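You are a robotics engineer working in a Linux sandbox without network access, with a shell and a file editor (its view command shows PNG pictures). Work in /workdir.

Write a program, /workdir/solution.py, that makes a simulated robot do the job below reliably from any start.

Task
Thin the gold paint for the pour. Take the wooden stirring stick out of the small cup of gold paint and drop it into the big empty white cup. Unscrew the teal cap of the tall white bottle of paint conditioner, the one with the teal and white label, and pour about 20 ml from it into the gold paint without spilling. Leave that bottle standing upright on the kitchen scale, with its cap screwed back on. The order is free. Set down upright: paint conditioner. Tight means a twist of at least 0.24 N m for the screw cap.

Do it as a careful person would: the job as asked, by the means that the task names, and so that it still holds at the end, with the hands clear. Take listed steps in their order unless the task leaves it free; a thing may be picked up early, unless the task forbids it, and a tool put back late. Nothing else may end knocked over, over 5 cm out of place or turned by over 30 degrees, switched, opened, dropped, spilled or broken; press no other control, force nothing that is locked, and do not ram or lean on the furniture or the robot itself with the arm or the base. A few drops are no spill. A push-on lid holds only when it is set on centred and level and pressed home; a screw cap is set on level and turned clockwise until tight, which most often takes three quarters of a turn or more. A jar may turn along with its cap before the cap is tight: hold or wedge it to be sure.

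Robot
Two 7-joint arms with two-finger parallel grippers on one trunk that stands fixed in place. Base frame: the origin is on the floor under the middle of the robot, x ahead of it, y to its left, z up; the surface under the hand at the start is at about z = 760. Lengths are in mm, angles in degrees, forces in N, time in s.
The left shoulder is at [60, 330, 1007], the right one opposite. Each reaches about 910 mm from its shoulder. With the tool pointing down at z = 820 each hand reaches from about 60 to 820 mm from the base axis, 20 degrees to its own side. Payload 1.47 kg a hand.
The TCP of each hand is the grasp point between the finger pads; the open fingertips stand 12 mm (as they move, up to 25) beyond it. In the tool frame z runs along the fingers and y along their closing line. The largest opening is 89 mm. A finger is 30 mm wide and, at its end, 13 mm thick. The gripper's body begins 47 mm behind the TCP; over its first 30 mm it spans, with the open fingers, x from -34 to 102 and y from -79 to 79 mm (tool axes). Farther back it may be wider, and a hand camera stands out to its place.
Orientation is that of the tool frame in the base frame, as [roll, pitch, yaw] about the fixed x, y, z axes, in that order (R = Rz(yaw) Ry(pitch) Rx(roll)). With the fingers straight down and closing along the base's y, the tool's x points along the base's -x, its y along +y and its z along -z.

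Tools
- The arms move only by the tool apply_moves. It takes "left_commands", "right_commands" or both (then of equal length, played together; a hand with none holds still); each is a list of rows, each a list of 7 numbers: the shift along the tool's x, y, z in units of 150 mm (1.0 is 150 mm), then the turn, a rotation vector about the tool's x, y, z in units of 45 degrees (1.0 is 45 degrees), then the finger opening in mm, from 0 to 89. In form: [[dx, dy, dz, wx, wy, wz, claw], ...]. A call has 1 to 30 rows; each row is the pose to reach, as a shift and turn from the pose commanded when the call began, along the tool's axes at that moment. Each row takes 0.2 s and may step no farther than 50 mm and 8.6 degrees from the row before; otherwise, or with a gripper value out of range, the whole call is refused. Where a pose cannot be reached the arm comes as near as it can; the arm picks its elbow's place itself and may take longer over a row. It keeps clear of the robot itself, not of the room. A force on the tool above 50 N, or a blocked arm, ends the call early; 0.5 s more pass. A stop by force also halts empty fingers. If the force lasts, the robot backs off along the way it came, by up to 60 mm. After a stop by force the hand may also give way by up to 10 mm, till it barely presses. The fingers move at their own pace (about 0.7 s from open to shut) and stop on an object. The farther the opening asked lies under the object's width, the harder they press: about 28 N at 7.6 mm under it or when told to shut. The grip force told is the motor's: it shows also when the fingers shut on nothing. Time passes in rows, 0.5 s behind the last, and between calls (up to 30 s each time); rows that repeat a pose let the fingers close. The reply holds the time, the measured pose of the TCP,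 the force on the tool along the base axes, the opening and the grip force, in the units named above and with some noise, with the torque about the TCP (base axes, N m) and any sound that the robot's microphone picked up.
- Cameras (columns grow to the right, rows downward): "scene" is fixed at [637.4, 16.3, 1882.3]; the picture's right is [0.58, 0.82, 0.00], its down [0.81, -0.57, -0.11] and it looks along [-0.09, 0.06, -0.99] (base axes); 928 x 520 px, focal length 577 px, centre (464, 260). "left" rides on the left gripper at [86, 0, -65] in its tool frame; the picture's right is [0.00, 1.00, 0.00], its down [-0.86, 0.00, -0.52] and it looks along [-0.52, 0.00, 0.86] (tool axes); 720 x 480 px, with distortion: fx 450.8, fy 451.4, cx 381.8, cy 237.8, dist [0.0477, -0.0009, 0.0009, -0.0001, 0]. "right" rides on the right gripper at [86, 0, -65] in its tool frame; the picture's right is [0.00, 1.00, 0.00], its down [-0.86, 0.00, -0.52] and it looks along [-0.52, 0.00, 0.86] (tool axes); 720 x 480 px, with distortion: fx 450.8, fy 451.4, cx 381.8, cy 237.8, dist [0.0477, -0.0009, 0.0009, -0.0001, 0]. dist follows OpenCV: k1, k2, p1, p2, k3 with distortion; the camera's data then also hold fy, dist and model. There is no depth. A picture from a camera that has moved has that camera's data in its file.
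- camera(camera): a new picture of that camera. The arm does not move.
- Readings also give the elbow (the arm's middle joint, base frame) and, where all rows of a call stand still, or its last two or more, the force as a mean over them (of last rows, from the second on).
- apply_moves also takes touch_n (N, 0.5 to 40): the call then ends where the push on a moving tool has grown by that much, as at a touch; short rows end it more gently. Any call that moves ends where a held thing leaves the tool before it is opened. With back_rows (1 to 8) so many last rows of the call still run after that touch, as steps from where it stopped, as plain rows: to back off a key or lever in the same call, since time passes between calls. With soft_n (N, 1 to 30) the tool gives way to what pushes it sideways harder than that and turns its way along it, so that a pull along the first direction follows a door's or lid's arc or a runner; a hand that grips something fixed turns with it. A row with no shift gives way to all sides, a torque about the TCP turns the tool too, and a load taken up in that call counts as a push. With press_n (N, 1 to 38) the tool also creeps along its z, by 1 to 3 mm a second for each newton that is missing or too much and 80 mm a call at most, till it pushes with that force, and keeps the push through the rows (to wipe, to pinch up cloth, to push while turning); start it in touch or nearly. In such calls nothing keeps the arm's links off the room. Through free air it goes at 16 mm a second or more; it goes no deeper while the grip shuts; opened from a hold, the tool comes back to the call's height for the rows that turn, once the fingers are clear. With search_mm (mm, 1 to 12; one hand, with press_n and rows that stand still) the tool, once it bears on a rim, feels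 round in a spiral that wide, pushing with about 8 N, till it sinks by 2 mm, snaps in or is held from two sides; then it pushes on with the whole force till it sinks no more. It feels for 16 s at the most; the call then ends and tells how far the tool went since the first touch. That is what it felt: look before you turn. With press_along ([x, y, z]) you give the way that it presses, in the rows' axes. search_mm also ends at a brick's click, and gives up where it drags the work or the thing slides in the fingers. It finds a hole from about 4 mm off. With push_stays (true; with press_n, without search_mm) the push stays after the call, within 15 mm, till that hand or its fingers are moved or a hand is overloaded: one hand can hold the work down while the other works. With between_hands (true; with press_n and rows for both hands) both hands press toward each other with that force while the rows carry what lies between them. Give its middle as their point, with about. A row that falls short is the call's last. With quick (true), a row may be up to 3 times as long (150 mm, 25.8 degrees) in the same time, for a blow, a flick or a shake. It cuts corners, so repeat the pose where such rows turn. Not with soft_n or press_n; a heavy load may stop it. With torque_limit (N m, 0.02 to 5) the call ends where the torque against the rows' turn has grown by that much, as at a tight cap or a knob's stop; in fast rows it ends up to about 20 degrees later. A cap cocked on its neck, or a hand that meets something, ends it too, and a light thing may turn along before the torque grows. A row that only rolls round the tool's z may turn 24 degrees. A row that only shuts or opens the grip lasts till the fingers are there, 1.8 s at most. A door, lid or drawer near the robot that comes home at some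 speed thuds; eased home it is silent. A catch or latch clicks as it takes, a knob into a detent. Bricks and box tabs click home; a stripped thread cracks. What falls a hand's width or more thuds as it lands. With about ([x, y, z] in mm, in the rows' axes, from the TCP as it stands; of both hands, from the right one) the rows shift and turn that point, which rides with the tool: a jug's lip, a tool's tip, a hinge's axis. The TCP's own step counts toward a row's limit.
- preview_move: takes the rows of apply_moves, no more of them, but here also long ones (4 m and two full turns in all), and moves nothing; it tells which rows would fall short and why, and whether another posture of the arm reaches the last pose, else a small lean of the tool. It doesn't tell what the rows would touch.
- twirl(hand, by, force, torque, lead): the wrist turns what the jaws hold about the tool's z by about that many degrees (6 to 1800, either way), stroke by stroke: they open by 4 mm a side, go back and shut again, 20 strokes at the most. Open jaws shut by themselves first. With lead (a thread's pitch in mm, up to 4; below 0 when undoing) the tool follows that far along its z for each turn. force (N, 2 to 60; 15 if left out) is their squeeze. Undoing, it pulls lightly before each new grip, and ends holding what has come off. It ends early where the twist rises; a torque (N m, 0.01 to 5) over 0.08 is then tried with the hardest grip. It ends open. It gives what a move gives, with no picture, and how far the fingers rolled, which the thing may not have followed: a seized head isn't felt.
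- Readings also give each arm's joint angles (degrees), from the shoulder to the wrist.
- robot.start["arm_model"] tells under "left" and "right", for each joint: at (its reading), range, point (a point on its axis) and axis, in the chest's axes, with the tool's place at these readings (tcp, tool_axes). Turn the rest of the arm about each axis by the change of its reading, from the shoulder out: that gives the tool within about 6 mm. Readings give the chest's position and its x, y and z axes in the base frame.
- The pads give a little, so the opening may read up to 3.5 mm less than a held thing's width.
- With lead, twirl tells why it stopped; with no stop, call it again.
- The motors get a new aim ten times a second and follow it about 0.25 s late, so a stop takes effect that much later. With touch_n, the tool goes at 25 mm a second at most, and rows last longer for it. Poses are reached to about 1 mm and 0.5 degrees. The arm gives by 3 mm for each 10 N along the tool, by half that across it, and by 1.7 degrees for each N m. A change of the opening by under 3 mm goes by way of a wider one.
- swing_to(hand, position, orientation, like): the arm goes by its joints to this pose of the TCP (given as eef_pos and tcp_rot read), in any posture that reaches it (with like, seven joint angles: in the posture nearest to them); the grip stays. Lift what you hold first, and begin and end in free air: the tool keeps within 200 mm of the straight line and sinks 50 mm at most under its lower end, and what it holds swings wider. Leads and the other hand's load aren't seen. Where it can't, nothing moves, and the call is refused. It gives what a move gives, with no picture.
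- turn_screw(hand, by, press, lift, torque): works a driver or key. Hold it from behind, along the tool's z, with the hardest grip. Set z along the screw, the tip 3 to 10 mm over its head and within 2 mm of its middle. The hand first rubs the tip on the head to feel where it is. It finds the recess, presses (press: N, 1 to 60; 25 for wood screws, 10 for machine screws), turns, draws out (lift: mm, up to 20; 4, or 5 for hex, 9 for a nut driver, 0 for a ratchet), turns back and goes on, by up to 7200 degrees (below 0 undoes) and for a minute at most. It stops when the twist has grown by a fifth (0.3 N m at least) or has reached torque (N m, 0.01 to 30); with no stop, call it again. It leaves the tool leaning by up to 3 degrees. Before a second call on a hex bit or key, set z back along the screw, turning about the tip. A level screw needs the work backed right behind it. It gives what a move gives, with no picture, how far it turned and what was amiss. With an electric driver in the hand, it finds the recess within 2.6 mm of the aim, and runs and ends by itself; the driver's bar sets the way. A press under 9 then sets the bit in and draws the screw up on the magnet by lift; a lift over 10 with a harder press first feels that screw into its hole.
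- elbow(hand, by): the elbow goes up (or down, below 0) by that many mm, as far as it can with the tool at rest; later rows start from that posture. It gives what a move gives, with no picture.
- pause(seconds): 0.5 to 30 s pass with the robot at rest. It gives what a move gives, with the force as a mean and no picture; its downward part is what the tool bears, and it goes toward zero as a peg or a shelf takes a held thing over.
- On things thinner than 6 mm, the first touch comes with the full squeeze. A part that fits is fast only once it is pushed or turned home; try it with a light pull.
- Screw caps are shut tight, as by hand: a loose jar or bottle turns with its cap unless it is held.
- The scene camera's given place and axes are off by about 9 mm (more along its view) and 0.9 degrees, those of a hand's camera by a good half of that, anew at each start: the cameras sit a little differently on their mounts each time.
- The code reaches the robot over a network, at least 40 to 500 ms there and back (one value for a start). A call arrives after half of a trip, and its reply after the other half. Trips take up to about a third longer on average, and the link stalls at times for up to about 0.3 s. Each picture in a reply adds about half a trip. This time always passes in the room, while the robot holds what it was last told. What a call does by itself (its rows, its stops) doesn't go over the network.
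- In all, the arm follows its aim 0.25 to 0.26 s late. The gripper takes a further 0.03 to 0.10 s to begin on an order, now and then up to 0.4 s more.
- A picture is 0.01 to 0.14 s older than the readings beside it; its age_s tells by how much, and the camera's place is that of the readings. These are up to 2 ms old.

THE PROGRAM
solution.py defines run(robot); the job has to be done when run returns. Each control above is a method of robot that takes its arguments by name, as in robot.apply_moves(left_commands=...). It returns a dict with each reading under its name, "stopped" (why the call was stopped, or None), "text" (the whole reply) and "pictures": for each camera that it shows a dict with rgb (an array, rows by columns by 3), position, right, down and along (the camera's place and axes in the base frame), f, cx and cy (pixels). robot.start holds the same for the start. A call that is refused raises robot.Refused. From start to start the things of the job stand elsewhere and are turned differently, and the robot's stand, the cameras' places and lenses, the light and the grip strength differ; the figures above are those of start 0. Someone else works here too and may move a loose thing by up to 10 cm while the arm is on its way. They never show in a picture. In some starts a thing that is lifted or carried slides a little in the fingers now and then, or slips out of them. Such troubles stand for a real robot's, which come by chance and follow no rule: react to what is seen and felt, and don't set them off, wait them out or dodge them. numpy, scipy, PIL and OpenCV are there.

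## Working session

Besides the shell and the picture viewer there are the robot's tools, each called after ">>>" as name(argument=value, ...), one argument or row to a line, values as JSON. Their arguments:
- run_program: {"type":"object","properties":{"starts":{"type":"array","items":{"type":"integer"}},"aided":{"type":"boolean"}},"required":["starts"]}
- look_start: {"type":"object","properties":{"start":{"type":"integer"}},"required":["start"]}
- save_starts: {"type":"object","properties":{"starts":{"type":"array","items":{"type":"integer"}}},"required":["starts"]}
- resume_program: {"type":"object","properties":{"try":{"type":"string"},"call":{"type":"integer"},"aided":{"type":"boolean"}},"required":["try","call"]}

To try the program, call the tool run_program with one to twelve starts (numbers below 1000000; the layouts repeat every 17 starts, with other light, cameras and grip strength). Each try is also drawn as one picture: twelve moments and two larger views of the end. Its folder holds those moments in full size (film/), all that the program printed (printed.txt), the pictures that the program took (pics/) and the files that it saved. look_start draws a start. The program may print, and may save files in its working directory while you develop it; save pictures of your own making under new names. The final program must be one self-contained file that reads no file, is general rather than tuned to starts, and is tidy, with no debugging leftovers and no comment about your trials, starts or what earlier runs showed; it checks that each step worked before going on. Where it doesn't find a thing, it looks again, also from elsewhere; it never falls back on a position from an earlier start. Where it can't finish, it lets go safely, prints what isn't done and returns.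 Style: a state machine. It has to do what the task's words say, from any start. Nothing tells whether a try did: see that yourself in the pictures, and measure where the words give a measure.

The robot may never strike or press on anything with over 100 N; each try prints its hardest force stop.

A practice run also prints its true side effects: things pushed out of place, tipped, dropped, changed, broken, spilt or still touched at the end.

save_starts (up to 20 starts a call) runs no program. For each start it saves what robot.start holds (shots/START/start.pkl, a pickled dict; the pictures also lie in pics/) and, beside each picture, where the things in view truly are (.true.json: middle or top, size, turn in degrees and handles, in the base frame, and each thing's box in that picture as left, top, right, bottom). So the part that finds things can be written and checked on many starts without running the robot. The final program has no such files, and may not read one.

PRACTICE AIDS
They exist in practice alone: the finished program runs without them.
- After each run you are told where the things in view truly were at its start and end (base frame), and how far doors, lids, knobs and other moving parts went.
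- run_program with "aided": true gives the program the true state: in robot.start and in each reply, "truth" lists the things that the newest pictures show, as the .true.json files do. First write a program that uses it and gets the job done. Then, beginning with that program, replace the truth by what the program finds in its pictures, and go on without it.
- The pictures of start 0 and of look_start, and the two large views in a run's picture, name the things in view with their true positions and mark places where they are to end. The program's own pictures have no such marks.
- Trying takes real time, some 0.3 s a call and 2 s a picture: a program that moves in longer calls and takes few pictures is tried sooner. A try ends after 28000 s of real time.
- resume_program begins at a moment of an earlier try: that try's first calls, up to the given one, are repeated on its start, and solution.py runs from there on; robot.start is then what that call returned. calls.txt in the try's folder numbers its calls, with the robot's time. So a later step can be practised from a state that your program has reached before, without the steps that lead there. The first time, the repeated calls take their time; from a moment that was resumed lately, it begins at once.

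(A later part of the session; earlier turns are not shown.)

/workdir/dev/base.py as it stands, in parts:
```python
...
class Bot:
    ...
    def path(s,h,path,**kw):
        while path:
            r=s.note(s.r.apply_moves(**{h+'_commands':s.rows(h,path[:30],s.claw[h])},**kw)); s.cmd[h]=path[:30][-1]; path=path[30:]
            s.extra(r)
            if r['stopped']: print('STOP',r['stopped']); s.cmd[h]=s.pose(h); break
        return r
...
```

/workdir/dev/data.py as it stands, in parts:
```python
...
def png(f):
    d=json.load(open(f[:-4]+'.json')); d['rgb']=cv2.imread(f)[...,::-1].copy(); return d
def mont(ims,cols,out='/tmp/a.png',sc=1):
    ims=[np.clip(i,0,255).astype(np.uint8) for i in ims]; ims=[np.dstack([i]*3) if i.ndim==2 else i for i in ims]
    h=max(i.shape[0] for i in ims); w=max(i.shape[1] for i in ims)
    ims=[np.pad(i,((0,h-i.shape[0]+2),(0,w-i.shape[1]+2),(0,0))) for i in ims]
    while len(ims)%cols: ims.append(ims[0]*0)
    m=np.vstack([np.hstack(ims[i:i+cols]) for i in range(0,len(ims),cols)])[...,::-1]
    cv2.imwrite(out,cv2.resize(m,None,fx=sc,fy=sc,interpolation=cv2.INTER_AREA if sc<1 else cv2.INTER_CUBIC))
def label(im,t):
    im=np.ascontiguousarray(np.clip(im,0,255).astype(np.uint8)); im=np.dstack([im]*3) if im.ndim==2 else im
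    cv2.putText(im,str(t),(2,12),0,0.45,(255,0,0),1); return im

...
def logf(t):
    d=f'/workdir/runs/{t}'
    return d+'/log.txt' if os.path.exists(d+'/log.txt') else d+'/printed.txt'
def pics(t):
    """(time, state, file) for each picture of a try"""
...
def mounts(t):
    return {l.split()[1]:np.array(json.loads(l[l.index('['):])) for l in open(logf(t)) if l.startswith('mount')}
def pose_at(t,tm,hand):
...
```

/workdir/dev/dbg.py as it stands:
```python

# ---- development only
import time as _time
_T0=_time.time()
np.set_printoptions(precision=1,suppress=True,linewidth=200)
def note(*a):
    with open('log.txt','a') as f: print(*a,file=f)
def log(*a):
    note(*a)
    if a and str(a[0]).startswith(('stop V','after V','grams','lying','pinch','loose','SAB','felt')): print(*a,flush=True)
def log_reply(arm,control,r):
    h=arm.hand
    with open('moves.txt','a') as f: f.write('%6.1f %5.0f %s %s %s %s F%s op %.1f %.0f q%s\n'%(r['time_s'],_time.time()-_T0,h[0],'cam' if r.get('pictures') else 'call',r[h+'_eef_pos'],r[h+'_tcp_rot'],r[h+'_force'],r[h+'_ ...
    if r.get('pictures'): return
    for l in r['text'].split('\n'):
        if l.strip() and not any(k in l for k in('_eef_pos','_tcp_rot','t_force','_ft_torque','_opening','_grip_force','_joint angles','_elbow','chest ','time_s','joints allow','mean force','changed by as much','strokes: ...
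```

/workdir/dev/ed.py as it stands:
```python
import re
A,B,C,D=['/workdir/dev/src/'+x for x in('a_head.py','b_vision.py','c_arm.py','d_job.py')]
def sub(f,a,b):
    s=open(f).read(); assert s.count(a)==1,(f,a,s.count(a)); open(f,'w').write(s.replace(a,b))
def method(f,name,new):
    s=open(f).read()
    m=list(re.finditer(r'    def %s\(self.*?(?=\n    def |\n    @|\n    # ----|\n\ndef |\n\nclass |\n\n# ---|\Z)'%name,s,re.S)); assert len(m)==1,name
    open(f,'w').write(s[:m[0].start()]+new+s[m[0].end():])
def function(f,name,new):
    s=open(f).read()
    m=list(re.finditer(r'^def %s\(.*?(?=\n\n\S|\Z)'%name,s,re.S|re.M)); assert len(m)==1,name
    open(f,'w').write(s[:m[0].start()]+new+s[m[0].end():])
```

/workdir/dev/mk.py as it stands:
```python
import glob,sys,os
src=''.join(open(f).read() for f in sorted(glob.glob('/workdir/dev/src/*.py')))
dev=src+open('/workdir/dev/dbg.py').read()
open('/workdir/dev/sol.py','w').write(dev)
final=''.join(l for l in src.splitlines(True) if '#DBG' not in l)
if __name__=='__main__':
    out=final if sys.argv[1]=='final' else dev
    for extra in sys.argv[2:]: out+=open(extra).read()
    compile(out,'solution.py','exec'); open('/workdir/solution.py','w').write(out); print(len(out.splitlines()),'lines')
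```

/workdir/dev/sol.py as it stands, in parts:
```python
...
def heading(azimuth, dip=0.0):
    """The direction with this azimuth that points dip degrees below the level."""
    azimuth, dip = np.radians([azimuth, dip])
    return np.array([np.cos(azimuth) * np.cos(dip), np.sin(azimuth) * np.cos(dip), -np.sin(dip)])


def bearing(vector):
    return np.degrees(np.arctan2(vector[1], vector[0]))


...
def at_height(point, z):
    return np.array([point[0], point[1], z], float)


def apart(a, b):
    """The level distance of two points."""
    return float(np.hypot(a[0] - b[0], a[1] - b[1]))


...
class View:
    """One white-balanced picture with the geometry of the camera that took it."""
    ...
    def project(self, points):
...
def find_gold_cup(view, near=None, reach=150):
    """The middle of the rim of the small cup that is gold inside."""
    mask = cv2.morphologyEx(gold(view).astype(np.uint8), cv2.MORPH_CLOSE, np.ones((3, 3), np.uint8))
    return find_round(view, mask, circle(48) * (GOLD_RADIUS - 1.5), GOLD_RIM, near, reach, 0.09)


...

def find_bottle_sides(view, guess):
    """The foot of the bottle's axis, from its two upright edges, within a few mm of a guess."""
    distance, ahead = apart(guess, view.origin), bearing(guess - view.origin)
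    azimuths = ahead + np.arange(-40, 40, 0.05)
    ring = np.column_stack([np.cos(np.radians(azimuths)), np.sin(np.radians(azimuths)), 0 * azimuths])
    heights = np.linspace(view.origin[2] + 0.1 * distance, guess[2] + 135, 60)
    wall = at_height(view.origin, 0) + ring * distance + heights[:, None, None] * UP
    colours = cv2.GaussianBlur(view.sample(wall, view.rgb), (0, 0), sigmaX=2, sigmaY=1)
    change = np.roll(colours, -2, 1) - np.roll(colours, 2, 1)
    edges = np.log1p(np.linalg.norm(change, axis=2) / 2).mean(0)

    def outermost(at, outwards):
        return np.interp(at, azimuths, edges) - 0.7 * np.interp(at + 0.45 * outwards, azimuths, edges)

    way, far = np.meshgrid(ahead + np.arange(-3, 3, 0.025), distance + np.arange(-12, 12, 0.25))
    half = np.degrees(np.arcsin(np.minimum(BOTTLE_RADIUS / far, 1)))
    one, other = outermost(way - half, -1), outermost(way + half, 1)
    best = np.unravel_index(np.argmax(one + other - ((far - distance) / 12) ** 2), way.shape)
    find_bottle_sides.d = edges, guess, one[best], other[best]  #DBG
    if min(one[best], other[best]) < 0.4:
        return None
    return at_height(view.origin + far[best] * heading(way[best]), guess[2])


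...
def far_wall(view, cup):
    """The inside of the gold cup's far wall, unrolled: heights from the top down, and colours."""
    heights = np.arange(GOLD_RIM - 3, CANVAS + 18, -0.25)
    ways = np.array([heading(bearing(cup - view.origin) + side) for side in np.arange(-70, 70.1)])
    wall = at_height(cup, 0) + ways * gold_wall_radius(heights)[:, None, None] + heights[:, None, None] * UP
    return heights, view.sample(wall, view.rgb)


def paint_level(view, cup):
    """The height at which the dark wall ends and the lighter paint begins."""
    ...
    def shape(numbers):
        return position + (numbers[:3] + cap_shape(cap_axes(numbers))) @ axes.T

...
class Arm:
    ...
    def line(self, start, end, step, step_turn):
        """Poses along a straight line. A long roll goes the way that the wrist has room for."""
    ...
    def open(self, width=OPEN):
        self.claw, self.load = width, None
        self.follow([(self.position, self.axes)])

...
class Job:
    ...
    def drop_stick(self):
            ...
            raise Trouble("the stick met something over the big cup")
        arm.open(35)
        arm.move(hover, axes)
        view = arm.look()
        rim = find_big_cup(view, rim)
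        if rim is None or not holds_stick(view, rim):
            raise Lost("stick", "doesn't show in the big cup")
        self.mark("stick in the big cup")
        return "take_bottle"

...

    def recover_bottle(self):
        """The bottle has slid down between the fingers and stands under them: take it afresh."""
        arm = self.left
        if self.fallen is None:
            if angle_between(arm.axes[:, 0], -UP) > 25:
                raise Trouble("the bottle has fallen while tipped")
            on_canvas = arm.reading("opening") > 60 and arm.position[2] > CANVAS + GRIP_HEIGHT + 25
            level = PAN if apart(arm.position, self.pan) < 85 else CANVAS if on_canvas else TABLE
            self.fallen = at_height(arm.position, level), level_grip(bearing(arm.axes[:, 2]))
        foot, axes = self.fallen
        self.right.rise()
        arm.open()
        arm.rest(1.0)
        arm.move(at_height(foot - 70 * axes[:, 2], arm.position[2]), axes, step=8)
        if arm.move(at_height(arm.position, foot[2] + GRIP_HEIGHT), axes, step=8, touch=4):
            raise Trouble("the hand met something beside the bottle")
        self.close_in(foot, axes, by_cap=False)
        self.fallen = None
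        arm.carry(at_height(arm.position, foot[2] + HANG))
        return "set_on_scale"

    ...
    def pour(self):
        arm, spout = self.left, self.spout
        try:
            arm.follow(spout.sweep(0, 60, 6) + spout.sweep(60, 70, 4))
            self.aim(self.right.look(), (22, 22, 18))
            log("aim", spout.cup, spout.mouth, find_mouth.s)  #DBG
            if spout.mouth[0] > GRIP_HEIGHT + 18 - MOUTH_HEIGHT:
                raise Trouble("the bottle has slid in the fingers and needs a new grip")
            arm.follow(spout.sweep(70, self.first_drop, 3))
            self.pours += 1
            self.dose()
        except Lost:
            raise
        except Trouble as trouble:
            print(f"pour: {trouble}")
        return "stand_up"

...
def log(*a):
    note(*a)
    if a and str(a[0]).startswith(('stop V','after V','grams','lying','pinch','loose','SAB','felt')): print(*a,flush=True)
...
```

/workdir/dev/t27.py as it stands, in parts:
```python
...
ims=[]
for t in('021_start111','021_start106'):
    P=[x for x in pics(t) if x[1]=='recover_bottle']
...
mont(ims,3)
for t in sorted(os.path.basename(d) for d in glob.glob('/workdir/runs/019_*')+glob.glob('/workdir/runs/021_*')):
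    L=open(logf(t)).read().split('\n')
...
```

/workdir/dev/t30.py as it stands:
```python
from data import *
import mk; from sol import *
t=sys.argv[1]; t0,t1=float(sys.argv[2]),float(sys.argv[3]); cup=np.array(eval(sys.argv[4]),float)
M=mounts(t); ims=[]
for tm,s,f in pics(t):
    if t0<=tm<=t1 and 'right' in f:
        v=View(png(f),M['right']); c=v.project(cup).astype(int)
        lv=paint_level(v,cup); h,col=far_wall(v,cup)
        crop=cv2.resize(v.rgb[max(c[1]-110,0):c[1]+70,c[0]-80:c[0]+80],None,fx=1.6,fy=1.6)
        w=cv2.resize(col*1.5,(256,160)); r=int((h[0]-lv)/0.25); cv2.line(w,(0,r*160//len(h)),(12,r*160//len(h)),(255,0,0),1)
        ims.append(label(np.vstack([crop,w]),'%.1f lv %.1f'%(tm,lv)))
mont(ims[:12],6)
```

View /tmp/a.png

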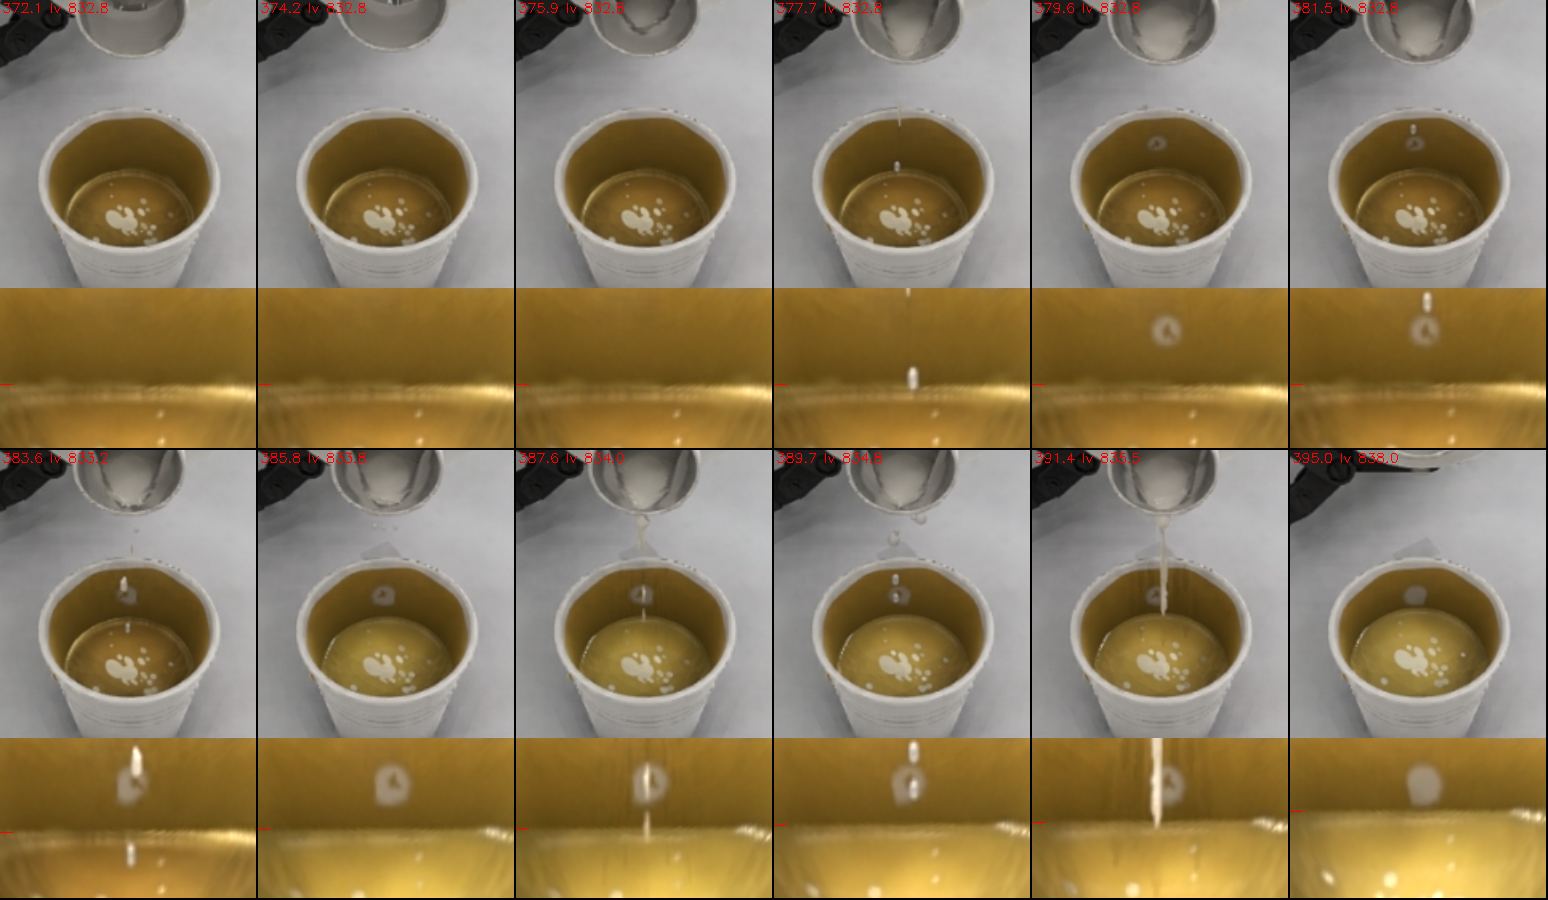

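```bash
cd /workdir/dev; grep "^==" ../runs/021_start101/log.txt | head -8; cat ../runs/021_start101/printed.txt | cut -c1-200 | tail -20; cat > t31.py <<'E'
from data import *
import mk; from sol import *
t=sys.argv[1]; cup=np.array(eval(sys.argv[2]),float)
M=mounts(t); ims=[]
for tm,s,f in pics(t):
    if s in('take_stick','recover_stick') and 'right' in f:
        v=View(png(f),M['right']); c0=find_gold_cup(v,cup)
        if c0 is None: continue
        c=v.project(c0).astype(int)
        lv=paint_level(v,c0); h,col=far_wall(v,c0)
        crop=cv2.resize(v.rgb[max(c[1]-110,0):c[1]+70,max(c[0]-80,0):c[0]+80],None,fx=1.6,fy=1.6)
        w=cv2.resize(col*1.5,(crop.shape[1],160)); r=int((h[0]-lv)/0.25); cv2.line(w,(0,r*160//len(h)),(12,r*160//len(h)),(255,0,0),1)
        ims.append(label(np.vstack([crop,w]),'%s %.1f lv %.1f'%(s[:4],tm,lv)))
mont(ims[:12],6)
E
python3 t31.py 021_start101 "[825.6,32.2,858]"
```

```text
== calibrate 0.0
== take_stick 31.6
== drop_stick 65.3
== recover_stick 83.6
== pick_up_stick 106.8
== drop_stick 139.2
== drop_stick 150.0
== recover_stick 155.1
lying (array([ 442., -412.,  778.]), array([ 0.9,  0.4, -0. ])) 0.9923907
pinch [ 457.6 -406.1  788.7] [-0.3 -0.4  1.3]
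drop_stick: the big cup isn't where it was seen
drop_stick: the stick slipped out of the fingers
grams [624, 624]
stop V 16.5 r 0.7 period 2.0 rem 0.6 after 10 s
after V 18.1
grams [613, 613]
stop V 20.6 r 0.0 period 1.0 rem -1.1 after 0 s
after V 18.9
grams [612, 612]
stop V 21.4 r 0.0 period 1.0 rem -1.6 after 0 s
after V 20.6
grams [610, 610]
stop V 24.4 r 0.0 period 1.0 rem -3.2 after 0 s
after V 24.4
grams [606, 606]
felt in [-0.2 -0.   0.4]
grams [610, 610]
Done, with 18 ml poured.
```

View /tmp/a.png

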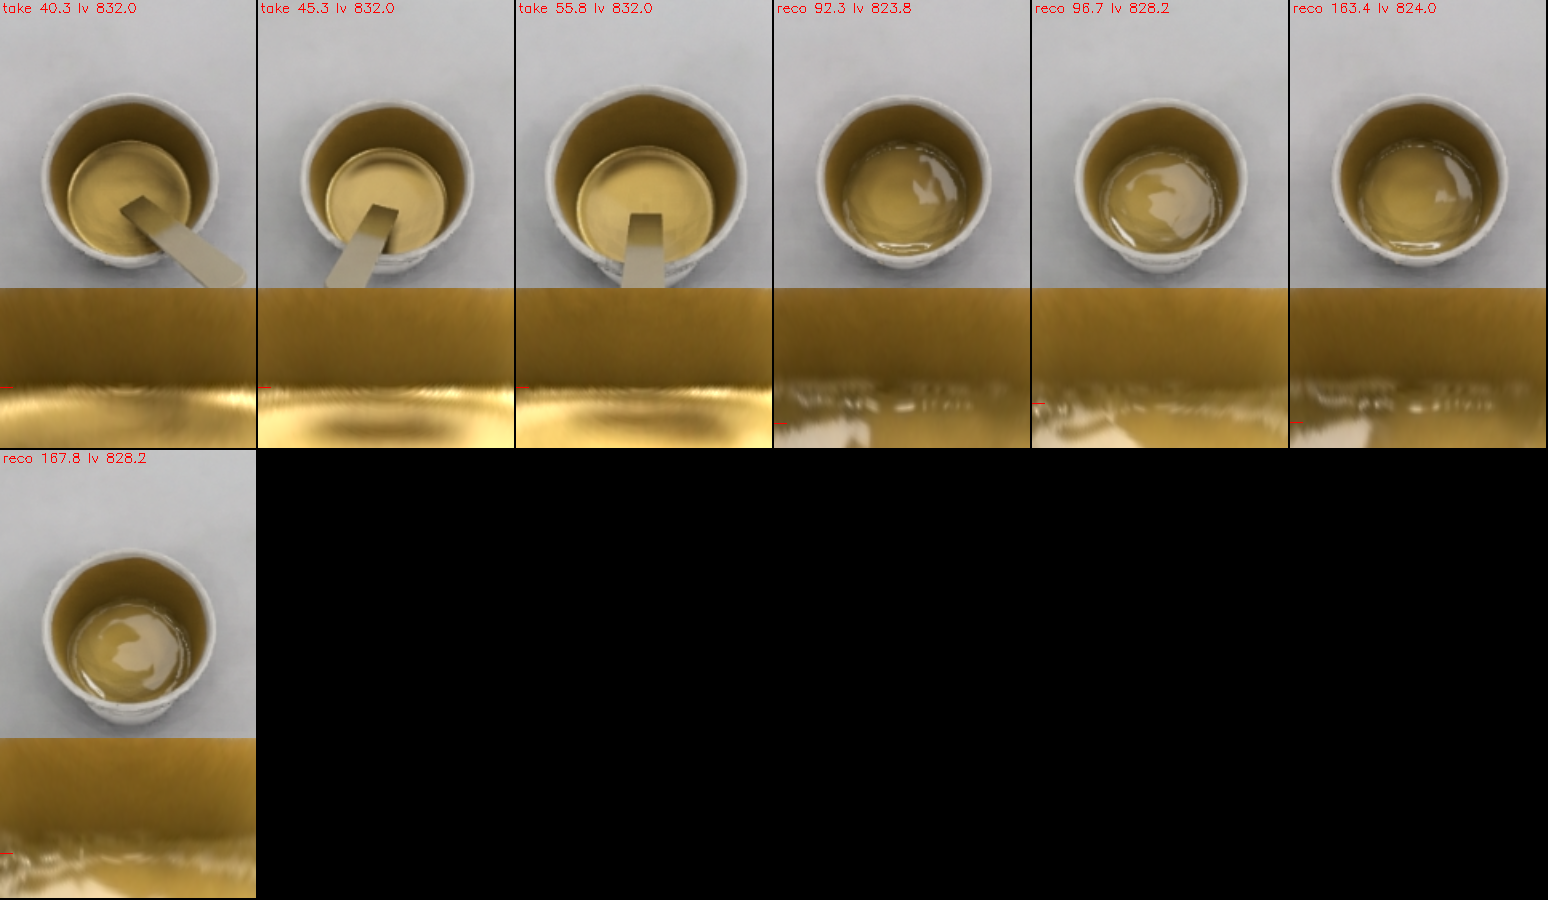

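```bash
cd /workdir/dev; cat > t32.py <<'E'
from data import *
for d in sorted(glob.glob('/workdir/runs/0[12]*')):
    t=os.path.basename(d)
    if not os.path.exists(d+'/log.txt') or int(t[:3])<int(sys.argv[1]): continue
    L=open(d+'/log.txt').read().split('\n'); g0=None; rec=[]; out=''
    for l in L:
        w=l.split()
        if l.startswith('grams'):
            g=eval(l[6:])[-1]
            if g0 is None: g0=g
            if rec:
                print(t[-3:],'=> %d g |'%(g0-g),out,'|',' '.join('%s%.0f(%.1f)'%('*' if i and abs(r[1]-rec[i-1][1])>0.15 else '',r[2],r[3]) for i,r in enumerate(rec))[-150:]); rec=[]
        if l.startswith('dose'): rec.append((float(w[2]),float(w[6]),float(w[8]),float(w[12])))
        if l.startswith('stop'): out=l[5:]
        if l.startswith('after'): out+=' aft '+w[2]
E
python3 t32.py 19; cat simdose.py | head -60
```

```text
rt0 => 21 g | V 16.8 r 1.4 period 1.6 rem 1.1 after 13 s aft 18.6 | 3(2.1) 4(2.1) 7(0.2) 7(0.0) 7(0.0) *9(3.0) 12(0.5) 15(1.1) 17(1.5)
104 => 20 g | V 17.1 r 0.7 period 1.5 rem 0.5 after 13 s aft 18.0 | 1(0.7) 3(1.3) 6(0.0) 8(0.5) 10(1.1) 12(1.0) 14(0.0) 15(0.0) 15(2.4) *17(0.2)
105 => 22 g | V 19.6 r 1.4 period 1.6 rem -0.9 after 17 s aft 18.4 | 2(2.9) 3(1.4) 4(0.0) *4(2.5) 6(0.0) 6(0.0) *7(1.0) 11(1.6) 13(1.9) 15(0.1) 17(1.7) 20(1.7)
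108 => 21 g | V 19.6 r 2.5 period 1.3 rem -0.8 after 17 s aft 18.8 | -0(0.7) 1(0.8) 2(1.2) 4(0.9) 4(1.3) 6(1.0) 7(1.0) 8(0.6) *8(1.4) 10(2.1) 11(0.1) 11(0.0) *12(4.5) 15(3.1) 20(1.8)
109 => 21 g | V 20.6 r 1.3 period 1.9 rem -1.8 after 19 s aft 19.4 | 1(0.7) 1(0.0) 3(0.0) *4(2.3) 5(0.0) *7(0.5) 10(0.9) 13(0.9) 16(0.1) 17(0.6) 21(0.9)
110 => 21 g | V 16.6 r 0.7 period 1.4 rem 0.8 after 18 s aft 18.8 | -1(0.4) 2(0.1) 3(0.0) 3(0.0) 3(0.0) *2(0.1) *4(0.0) 7(0.0) 10(0.0) 12(1.9) 14(0.1) 15(0.8) 15(1.9) *17(2.0)
200 => 14 g | V 12.3 r 4.0 period 1.5 rem 0.8 after 6 s aft 12.7 | 3(2.3) -13(2.3) 10(2.9) 11(0.0) *12(2.1)
200 => 21 g | V 17.7 r 0.7 period 1.6 rem 0.1 after 4 s aft 18.6 | 15(2.3) 15(0.7) 16(0.1) *18(2.0)
201 => 21 g | V 18.7 r 1.2 period 1.5 rem 0.0 after 14 s aft 17.9 | 0(0.6) 2(0.0) 3(0.0) 3(0.0) *4(2.2) 7(0.1) 10(0.6) 14(0.5) 14(0.3) 16(0.0) 19(0.0)
202 => 19 g | V 18.8 r 0.8 period 1.6 rem 0.0 after 16 s aft 17.6 | 2(1.7) 4(0.7) 7(1.7) 9(2.3) 10(1.7) 12(1.1) 14(2.1) 15(1.0) 17(2.2) 18(2.2) 19(2.0)
203 => 18 g | V 16.6 r 1.6 period 1.8 rem 0.8 after 14 s aft 17.5 | 3(2.5) 4(2.3) 7(0.6) 8(0.0) 7(0.0) *8(1.4) 11(0.7) 14(0.0) 17(0.0)
204 => 20 g | V 16.9 r 2.2 period 2.0 rem 0.0 after 10 s aft 18.6 | 3(1.9) 6(0.5) 7(0.0) 8(0.0) *10(4.0) 17(2.0)
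205 => 18 g | V 14.9 r 4.0 period 1.3 rem 0.3 after 3 s aft 14.0 | 3(3.2) 10(3.3) 15(2.9)
101 => 11 g | V 16.5 r 0.7 period 2.0 rem 0.6 after 10 s aft 18.1 | 12(0.9) 13(2.0) 13(0.2) *14(0.3) 15(1.4) *16(1.9)
101 => 12 g | V 20.6 r 0.0 period 1.0 rem -1.1 after 0 s aft 18.9 | 21(2.4)
101 => 14 g | V 21.4 r 0.0 period 1.0 rem -1.6 after 0 s aft 20.6 | 21(0.6)
101 => 18 g | V 24.4 r 0.0 period 1.0 rem -3.2 after 0 s aft 24.4 | 24(3.0)
106 => 4 g | V 2.1 r 0.3 period 2.3 rem 16.3 after 47 s aft 0.0 | ) *-1(0.6) -1(0.6) *-1(0.6) -1(0.7) *-1(0.4) -1(0.0) *-1(0.0) -0(1.1) *-1(0.0) -1(0.0) *-0(0.1) -1(0.0) *-0(0.0) -0(0.3) *0(2.5) 1(1.9) *1(2.4) 2(1.3)
106 => 25 g | V 21.4 r 1.9 period 2.7 rem -2.6 after 27 s aft 21.1 | 3(1.6) 4(2.2) 4(2.9) *3(2.9) 7(2.2) *8(2.6) 11(1.7) 13(2.1) 12(1.8) *14(2.4) 16(3.2) 21(1.6)
107 => 22 g | V 15.8 r 0.7 period 1.8 rem 1.0 after 11 s aft 21.0 | 4(1.8) 8(3.9) 10(1.9) 12(0.0) 13(0.0) 14(0.0) *16(3.5)
114 => 23 g | V 20.1 r 1.1 period 1.5 rem -1.2 after 20 s aft 21.1 | -0(0.1) 2(0.5) 3(0.0) 4(0.4) *6(0.0) 8(0.7) 10(1.0) 12(1.9) 14(0.0) 15(0.0) *15(1.4) 17(1.1) *20(3.2)
115 => 16 g | V 16.2 r 1.7 period 1.6 rem 1.1 after 18 s aft 14.9 | 4(1.5) 4(0.0) 4(0.0) *4(1.2) 4(2.6) *6(1.6) 8(2.5) 9(1.6) 9(1.5) *10(2.8) 15(3.1) 16(1.4)
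115 => 20 g | V 17.4 r 0.0 period 1.0 rem 0.6 after 0 s aft 18.4 | 17(2.7)
import numpy as np
rng=np.random.default_rng(0)
def seen(v): return np.interp(v,[0,1,3,9,14,16.5,18.5,20,30],[0,-2,.8,8,12.3,14,17,18.3,28.3])+rng.normal(0,.5)
def trial(LO,HI,K,WAIT,WIN):
    trip=rng.uniform(.04,.5)*1.3; on=rng.normal(82.95,.2); S=dict(t=0,v=0,a=79.)
    def run(dt,to=None):
        for _ in range(int(dt/.02)):
            if to is not None: S['a']+=np.clip((to-S['a'])*.02/.25,-25*.02,25*.02)
            S['v']+=1.9*max(0,S['a']-on-S['v']/32)**1.6*.02; S['t']+=.02
    tilt=79;rec=[];changed=0;n=0
    while tilt<92:
        run(trip/2); v=seen(S['v']); now=S['t']; w=S['a']-on>.25; run(trip+.1); n+=1
        step=.7
        if rec or w:
            rec.append((now,v+1.7))
            if len(rec)==1: changed=now
            T,V=np.array([r for r in rec if r[0]>now-WIN]).T
            rate=np.clip(np.polyfit(T,V,1)[0],0,4) if len(T)>2 else 0
            per=np.ptp(T)/max(len(T)-1,1)
            if rec[-1][1]+(.5+per)*rate>20: break
            step=0
            if now-changed>WAIT and not LO<rate<HI: step=np.clip(K*((LO+HI)/2-rate),-.4,.5); changed=now
        if step: tilt+=step; run(trip/2); run(.7,tilt+rng.normal(0,.2)); run(trip/2)
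        else: run(.2)
    run(trip/2); run(1,72)
    return S['v']+.3,now-rec[0][0],n
for p in [(1,2.2,.35,3,4),(.9,2,.3,3,4),(.8,2.2,.3,3.5,4),(1.2,2.4,.35,3,4),(.7,1.7,.35,3,4)]:
    r=np.array([trial(*p) for _ in range(400)]); print(p,r.mean(0).round(1),r[:,0].std().round(2),np.percentile(r[:,0],[0,2,98,100]).round(1),r[:,1].max())
```

```bash
cd /workdir/dev; cat > t33.py <<'E'
from data import *
for d in sorted(glob.glob('/workdir/runs/0[12]*')):
    t=os.path.basename(d)
    if not os.path.exists(d+'/log.txt') or int(t[:3])<int(sys.argv[1]): continue
    L=open(d+'/log.txt').read().split('\n'); g0=None; rec=[]; out=''
    for l in L:
        w=l.split()
        if l.startswith('grams'):
            g=eval(l[6:])[-1]
            if g0 is None: g0=g
            if rec:
                print(t,g0,'=> %d g'%(g0-g),'tilt %.1f..%.1f'%(rec[0][1],max(r[1] for r in rec)),'%.0f s'%(rec[-1][0]-rec[0][0]),rec[-1][2]); rec=[]
        if l.startswith('dose'): rec.append((float(w[2]),float(w[6]),l[l.index('['):l.index(']')+1] if '[' in l else ''))
E
python3 t33.py 10; python3 t30.py 021_start106 440 470 "[823,33,858]"
```

```text
015_start100 624 => 22 g tilt 83.9..84.5 21 s [-93.4   1.   -2.5]
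015_start105 624 => 24 g tilt 83.3..84.1 22 s [-94.8   1.8   3.1]
015_start106 624 => 21 g tilt 83.6..84.3 28 s [-78.2   3.5   0.6]
015_start109 624 => 19 g tilt 83.9..84.5 12 s [-98.4   2.4  -0.6]
015_start109 624 => 18 g tilt 83.5..83.5 0 s [-68.9   2.2  -0.2]
015_start110 624 => 14 g tilt 83.1..84.4 17 s [-97.4   2.9  -1.3]
015_start110 624 => 20 g tilt 84.1..84.1 4 s [-92.9   3.5  -4.3]
019_start0 624 => 21 g tilt 83.7..84.4 13 s [-94.5   4.9  -4.5]
019_start104 624 => 20 g tilt 83.8..84.2 13 s [-92.8   3.5  -2.2]
019_start105 625 => 22 g tilt 83.7..84.2 17 s [-96.6   1.9  -0.3]
019_start108 624 => 21 g tilt 83.5..84.7 17 s [-84.3   2.6   1.6]
019_start109 624 => 21 g tilt 83.0..84.0 19 s [-91.7   2.6  -1.1]
019_start110 624 => 21 g tilt 83.5..84.4 18 s [-91.5   5.4  -5.3]
019_start200 624 => 14 g tilt 84.5..84.5 6 s [-98.2   2.9  -2. ]
019_start200 624 => 21 g tilt 84.0..84.4 4 s [-97.2   2.2  -2.6]
019_start201 624 => 21 g tilt 83.7..84.2 14 s [-99.3   3.    0.6]
019_start202 624 => 19 g tilt 83.3..83.3 16 s [-99.6   4.    1.1]
019_start203 624 => 18 g tilt 83.2..83.7 14 s [-94.5   3.3  -5.1]
019_start204 624 => 20 g tilt 83.4..84.0 10 s [-98.7   3.2  -2.2]
019_start205 625 => 18 g tilt 84.8..84.8 3 s [-98.4   1.7   0.8]
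021_start101 624 => 11 g tilt 82.8..83.8 10 s [-96.6   3.3   0.1]
021_start101 624 => 12 g tilt 82.5..82.5 0 s [-97.2   3.7   0.7]
021_start101 624 => 14 g tilt 83.4..83.4 0 s [-97.1   3.5   1.3]
021_start101 624 => 18 g tilt 83.9..83.9 0 s [-96.2   3.2   1.3]
021_start106 624 => 4 g tilt 79.1..83.1 47 s [-100.6    4.5   -1.8]
021_start106 624 => 25 g tilt 82.8..84.3 27 s [-91.8   7.8  -7.2]
021_start107 624 => 22 g tilt 83.6..84.3 11 s [-98.2   3.   -0.9]
021_start114 624 => 23 g tilt 83.5..84.9 20 s [-93.7   2.7  -2.1]
021_start115 624 => 16 g tilt 82.3..84.0 18 s [-94.8   3.7   0.7]
021_start115 624 => 20 g tilt 84.2..84.2 0 s [-95.3   3.8   0.6]
```

View /tmp/a.png

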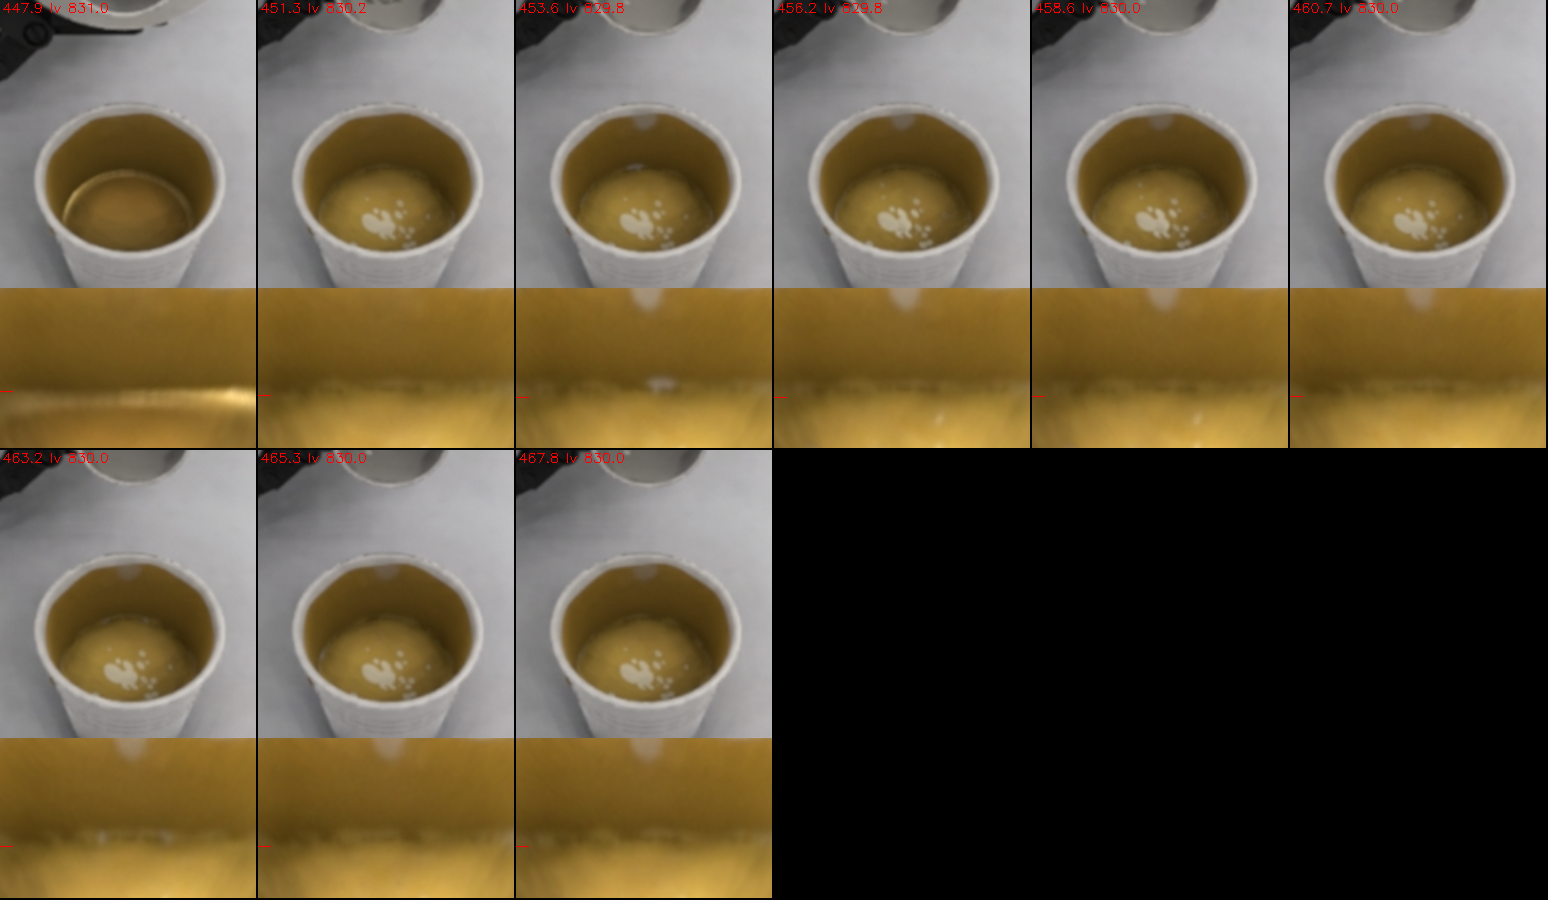

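```bash
cd /workdir/dev; cat > t34.py <<'E'
from data import *
import mk; from sol import *
ims=[]
for d in sorted(sum([glob.glob('/workdir/runs/%s_*'%k) for k in sys.argv[1:]],[])):
    t=os.path.basename(d); M=mounts(t)
    P=[p for p in pics(t) if p[1]=='stand_up']
    if not P: continue
    cup=[np.array(l[l.index('[')+1:l.index(']')].split(),float) for l in open(logf(t)) if l.startswith('aim')][-1]
    v=View(png(P[-1][2]),M['right']); c=v.project(cup).astype(int)
    ims.append(label(cv2.resize(v.rgb[max(c[1]-110,0):c[1]+90,c[0]-100:c[0]+100],None,fx=1.25,fy=1.25),t))
mont(ims,6)
E
python3 t34.py 019 021
```

```text
(no output)
```

View /tmp/a.png

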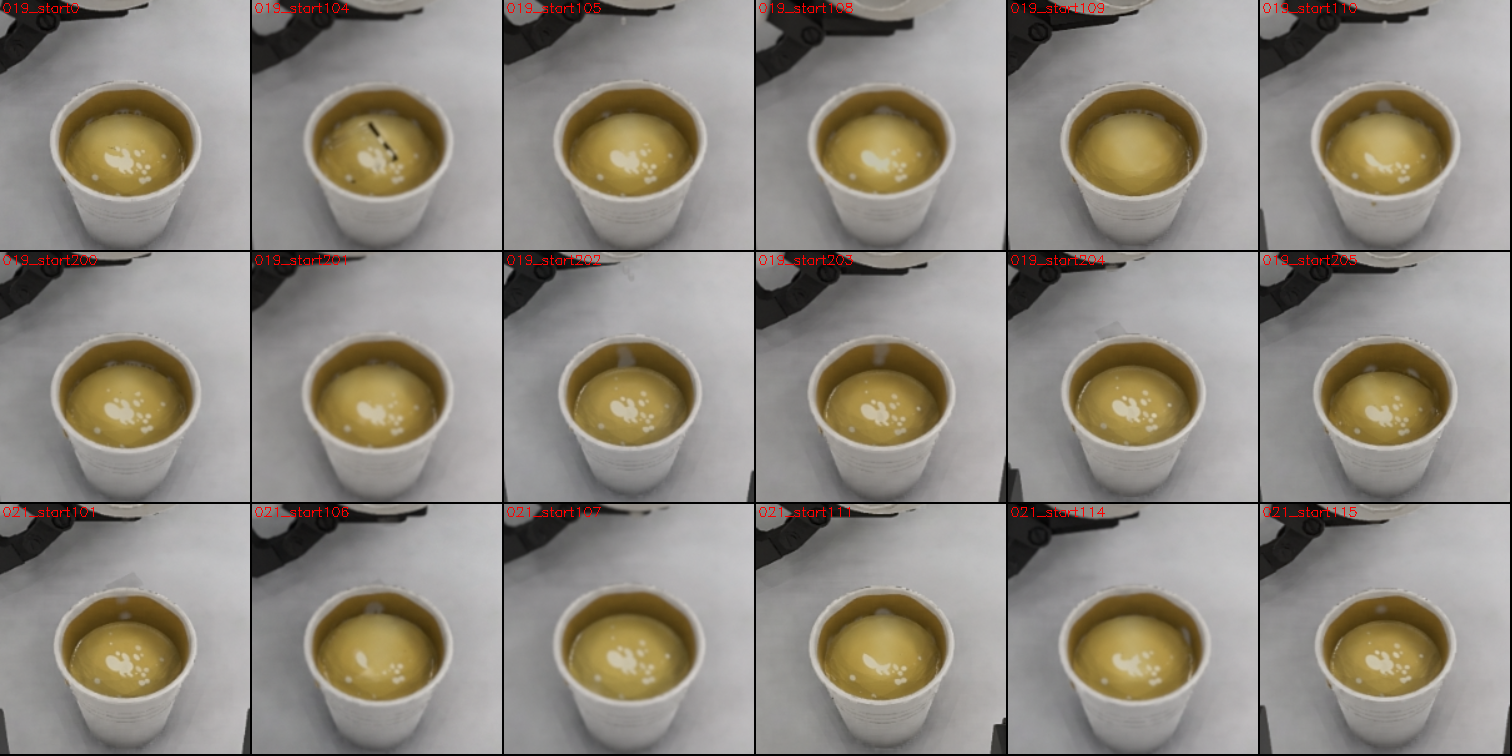

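```bash
cd /workdir/dev; cat > t35.py <<'E'
from data import *
import mk; from sol import *
ims=[]
for d in sorted(sum([glob.glob('/workdir/runs/%s_*'%k) for k in sys.argv[1:]],[])):
    t=os.path.basename(d); M=mounts(t)
    rec=[l.split() for l in open(logf(t)) if l.startswith('dose')]
    if not rec: continue
    r=max(rec,key=lambda w:float(w[12])); tm=float(r[2])
    P=min([p for p in pics(t) if 'right' in p[2]],key=lambda p:abs(p[0]-tm-0.3))
    cup=[np.array(l[l.index('[')+1:l.index(']')].split(),float) for l in open(logf(t)) if l.startswith('aim')][-1]
    v=View(png(P[2]),M['right']); c=v.project(cup).astype(int); im=cv2.resize(v.rgb[c[1]-110:c[1]+60,c[0]-70:c[0]+70],None,fx=1.8,fy=1.8)
    z=paint_level(v,cup); away=heading(bearing(cup-v.origin))
    for k in(0,10,20):
        p=((v.project(at_height(cup+k*away,z))-c+[70,110])*1.8).astype(int); cv2.line(im,(p[0]+25,p[1]),(p[0]+40,p[1]),(255,0,0),1)
    ims.append(label(im,t[-3:]+' w'+r[12]))
mont(ims,6)
E
python3 t35.py 019 021
```

```text
(no output)
```

View /tmp/a.png

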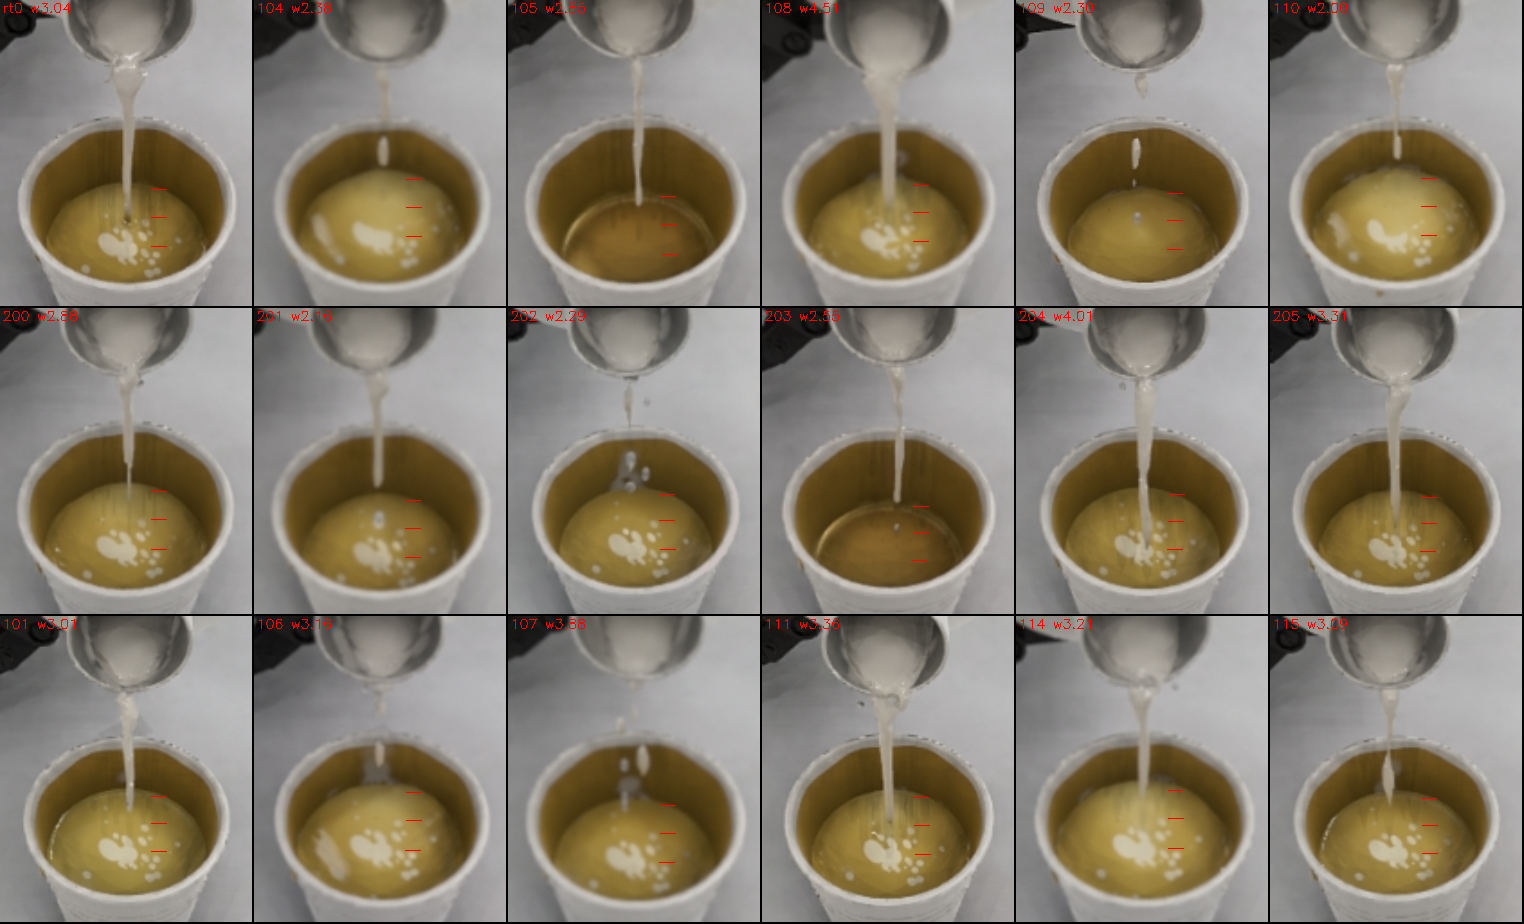

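```bash
cd /workdir/dev; python3 - <<'E'
from ed import *
sub(B,'''def find_bottle_sides(view, guess):
    """The foot of the bottle's axis, from its two upright edges, within a few mm of a guess."""''','''def find_bottle_sides(view, guess, reach=12):
    """The foot of the bottle's axis, from its two upright edges, about within reach of a guess."""''')
sub(B,'''    way, far = np.meshgrid(ahead + np.arange(-3, 3, 0.025), distance + np.arange(-12, 12, 0.25))''','''    way, far = np.meshgrid(ahead + np.arange(-reach, reach, 0.1) / 4, distance + np.arange(-reach, reach, 0.25))''')
sub(B,"((far - distance) / 12) ** 2","((far - distance) / reach) ** 2")
E
grep -n "^bottle\|SAB\|^==" ../runs/021_start111/log.txt | tail -22; cat > t36.py <<'E'
from data import *
import mk; from sol import *
rng=np.random.default_rng(0); bad=n=none=0
for d in sorted(glob.glob('/workdir/runs/019_*')+glob.glob('/workdir/runs/021_*')):
    t=os.path.basename(d); M=mounts(t)
    P=[p for p in pics(t) if 'left' in p[2] and p[1] in('take_bottle','recover_bottle')]
    F=[np.array(l[l.index('[')+1:l.index(']')].split(),float) for l in open(logf(t)) if l.startswith('bottle')]
    for tm,s,f in P:
        v=View(png(f),M['left']); c=[x for x in F if 110<apart(x,v.origin)<160]
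        if not c: continue
        tr=[find_bottle_sides(v,x) for x in c]; tr=[x for x in tr if x is not None]
        if not tr: continue
        tr=tr[0]; out=[]
        for k in range(6):
            g=tr+np.append(rng.uniform(-22,22,2),0)
            r=find_bottle_sides(v,g); w=find_bottle_sides(v,g,40)
            out.append('%s/%s'%tuple('-' if x is None else '%.0f'%apart(x,tr) for x in(r,w)))
        print(t[-3:],s[:4],' '.join(out))
t='021_start111'; M=mounts(t); ims=[]
for tm,s,f in pics(t):
    if s=='recover_bottle' and 'left' in f:
        v=View(png(f),M['left']); p,R=pose_at(t,tm,'left'); g=at_height(p+70*R[:,2],800)
        print(tm,g,find_bottle_sides(v,g),find_bottle_sides(v,g,40)); ims.append(v.rgb)
mont(ims[:1],1)
E
python3 t36.py
```

```text
1:== calibrate 0.0
4:== take_stick 29.3
6:== drop_stick 60.3
8:== take_bottle 81.9
9:bottle [403.2 320.1 760. ] [  0.5  -6.8 127.3]
10:bottle [403.2 321.2 760. ] [-0.1  1.4 68.9]
11:== set_on_scale 116.2
13:== unscrew 139.9
18:== put_cap_down 194.9
20:== weigh 212.7
22:== carry_to_paint 224.6
25:== pour 260.3
41:== stand_up 302.5
43:SAB drop bottle [810.  206.9 972.6]
44:== recover_bottle 320.5
45:== recover_bottle 332.0
46:== recover_bottle 338.6
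47:== recover_bottle 345.2
48:== recover_bottle 351.8
rt0 take 6/0 -/0 -/1 1/1 -/1 28/0
104 take 23/11 15/0 -/0 7/0 24/12 10/0
104 reco 8/0 -/- 9/0 9/0 21/0 9/0
105 take 21/0 -/0 0/0 0/0 22/0 -/1
108 take 30/0 -/0 -/0 17/0 11/0 23/0
109 take 13/0 -/0 4/0 -/0 20/0 -/0
109 reco -/0 0/0 29/0 -/0 -/0 -/0
110 take 0/0 19/0 -/0 -/0 -/0 -/10
200 take -/0 14/0 0/0 20/0 -/0 23/0
201 take 25/0 19/0 27/0 9/0 28/0 18/0
201 reco 5/0 -/0 -/0 20/0 -/0 0/0
202 take 15/0 9/0 -/0 15/0 0/0 22/26
203 take -/0 25/0 -/0 -/0 -/0 -/0
204 take -/13 24/13 0/0 -/0 11/0 -/0
205 take -/0 -/0 13/0 -/0 -/0 -/0
101 take -/1 -/0 7/1 -/0 0/0 -/0
106 take 11/0 -/0 29/51 -/5 -/0 18/0
106 reco 0/0 27/0 0/0 -/0 -/0 24/0
106 reco 19/0 -/15 22/0 -/25 -/0 -/0
106 reco 14/0 14/0 -/0 -/0 -/0 20/0
106 reco -/0 13/0 -/0 -/0 -/0 -/0
106 reco -/17 0/0 25/0 -/0 17/0 17/0
107 take 0/0 11/11 11/11 21/0 15/0 -/0
111 take -/0 -/- 0/0 -/0 -/0 14/0
114 take 17/0 19/0 0/0 0/0 -/0 -/0
115 take 11/0 -/0 16/0 16/0 16/0 -/0
115 reco 15/0 15/0 15/0 -/0 0/0 31/0
332.3 [778.2 226.2 800. ] None [792.7 217.3 800. ]
338.9 [777.  224.8 800. ] None [792.6 217.3 800. ]
345.5 [776.8 225.4 800. ] None [792.4 217.4 800. ]
352.1 [777.5 225.8 800. ] None [792.5 217.4 800. ]
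358.7 [777.2 224.8 800. ] None [792.5 217.3 800. ]
```

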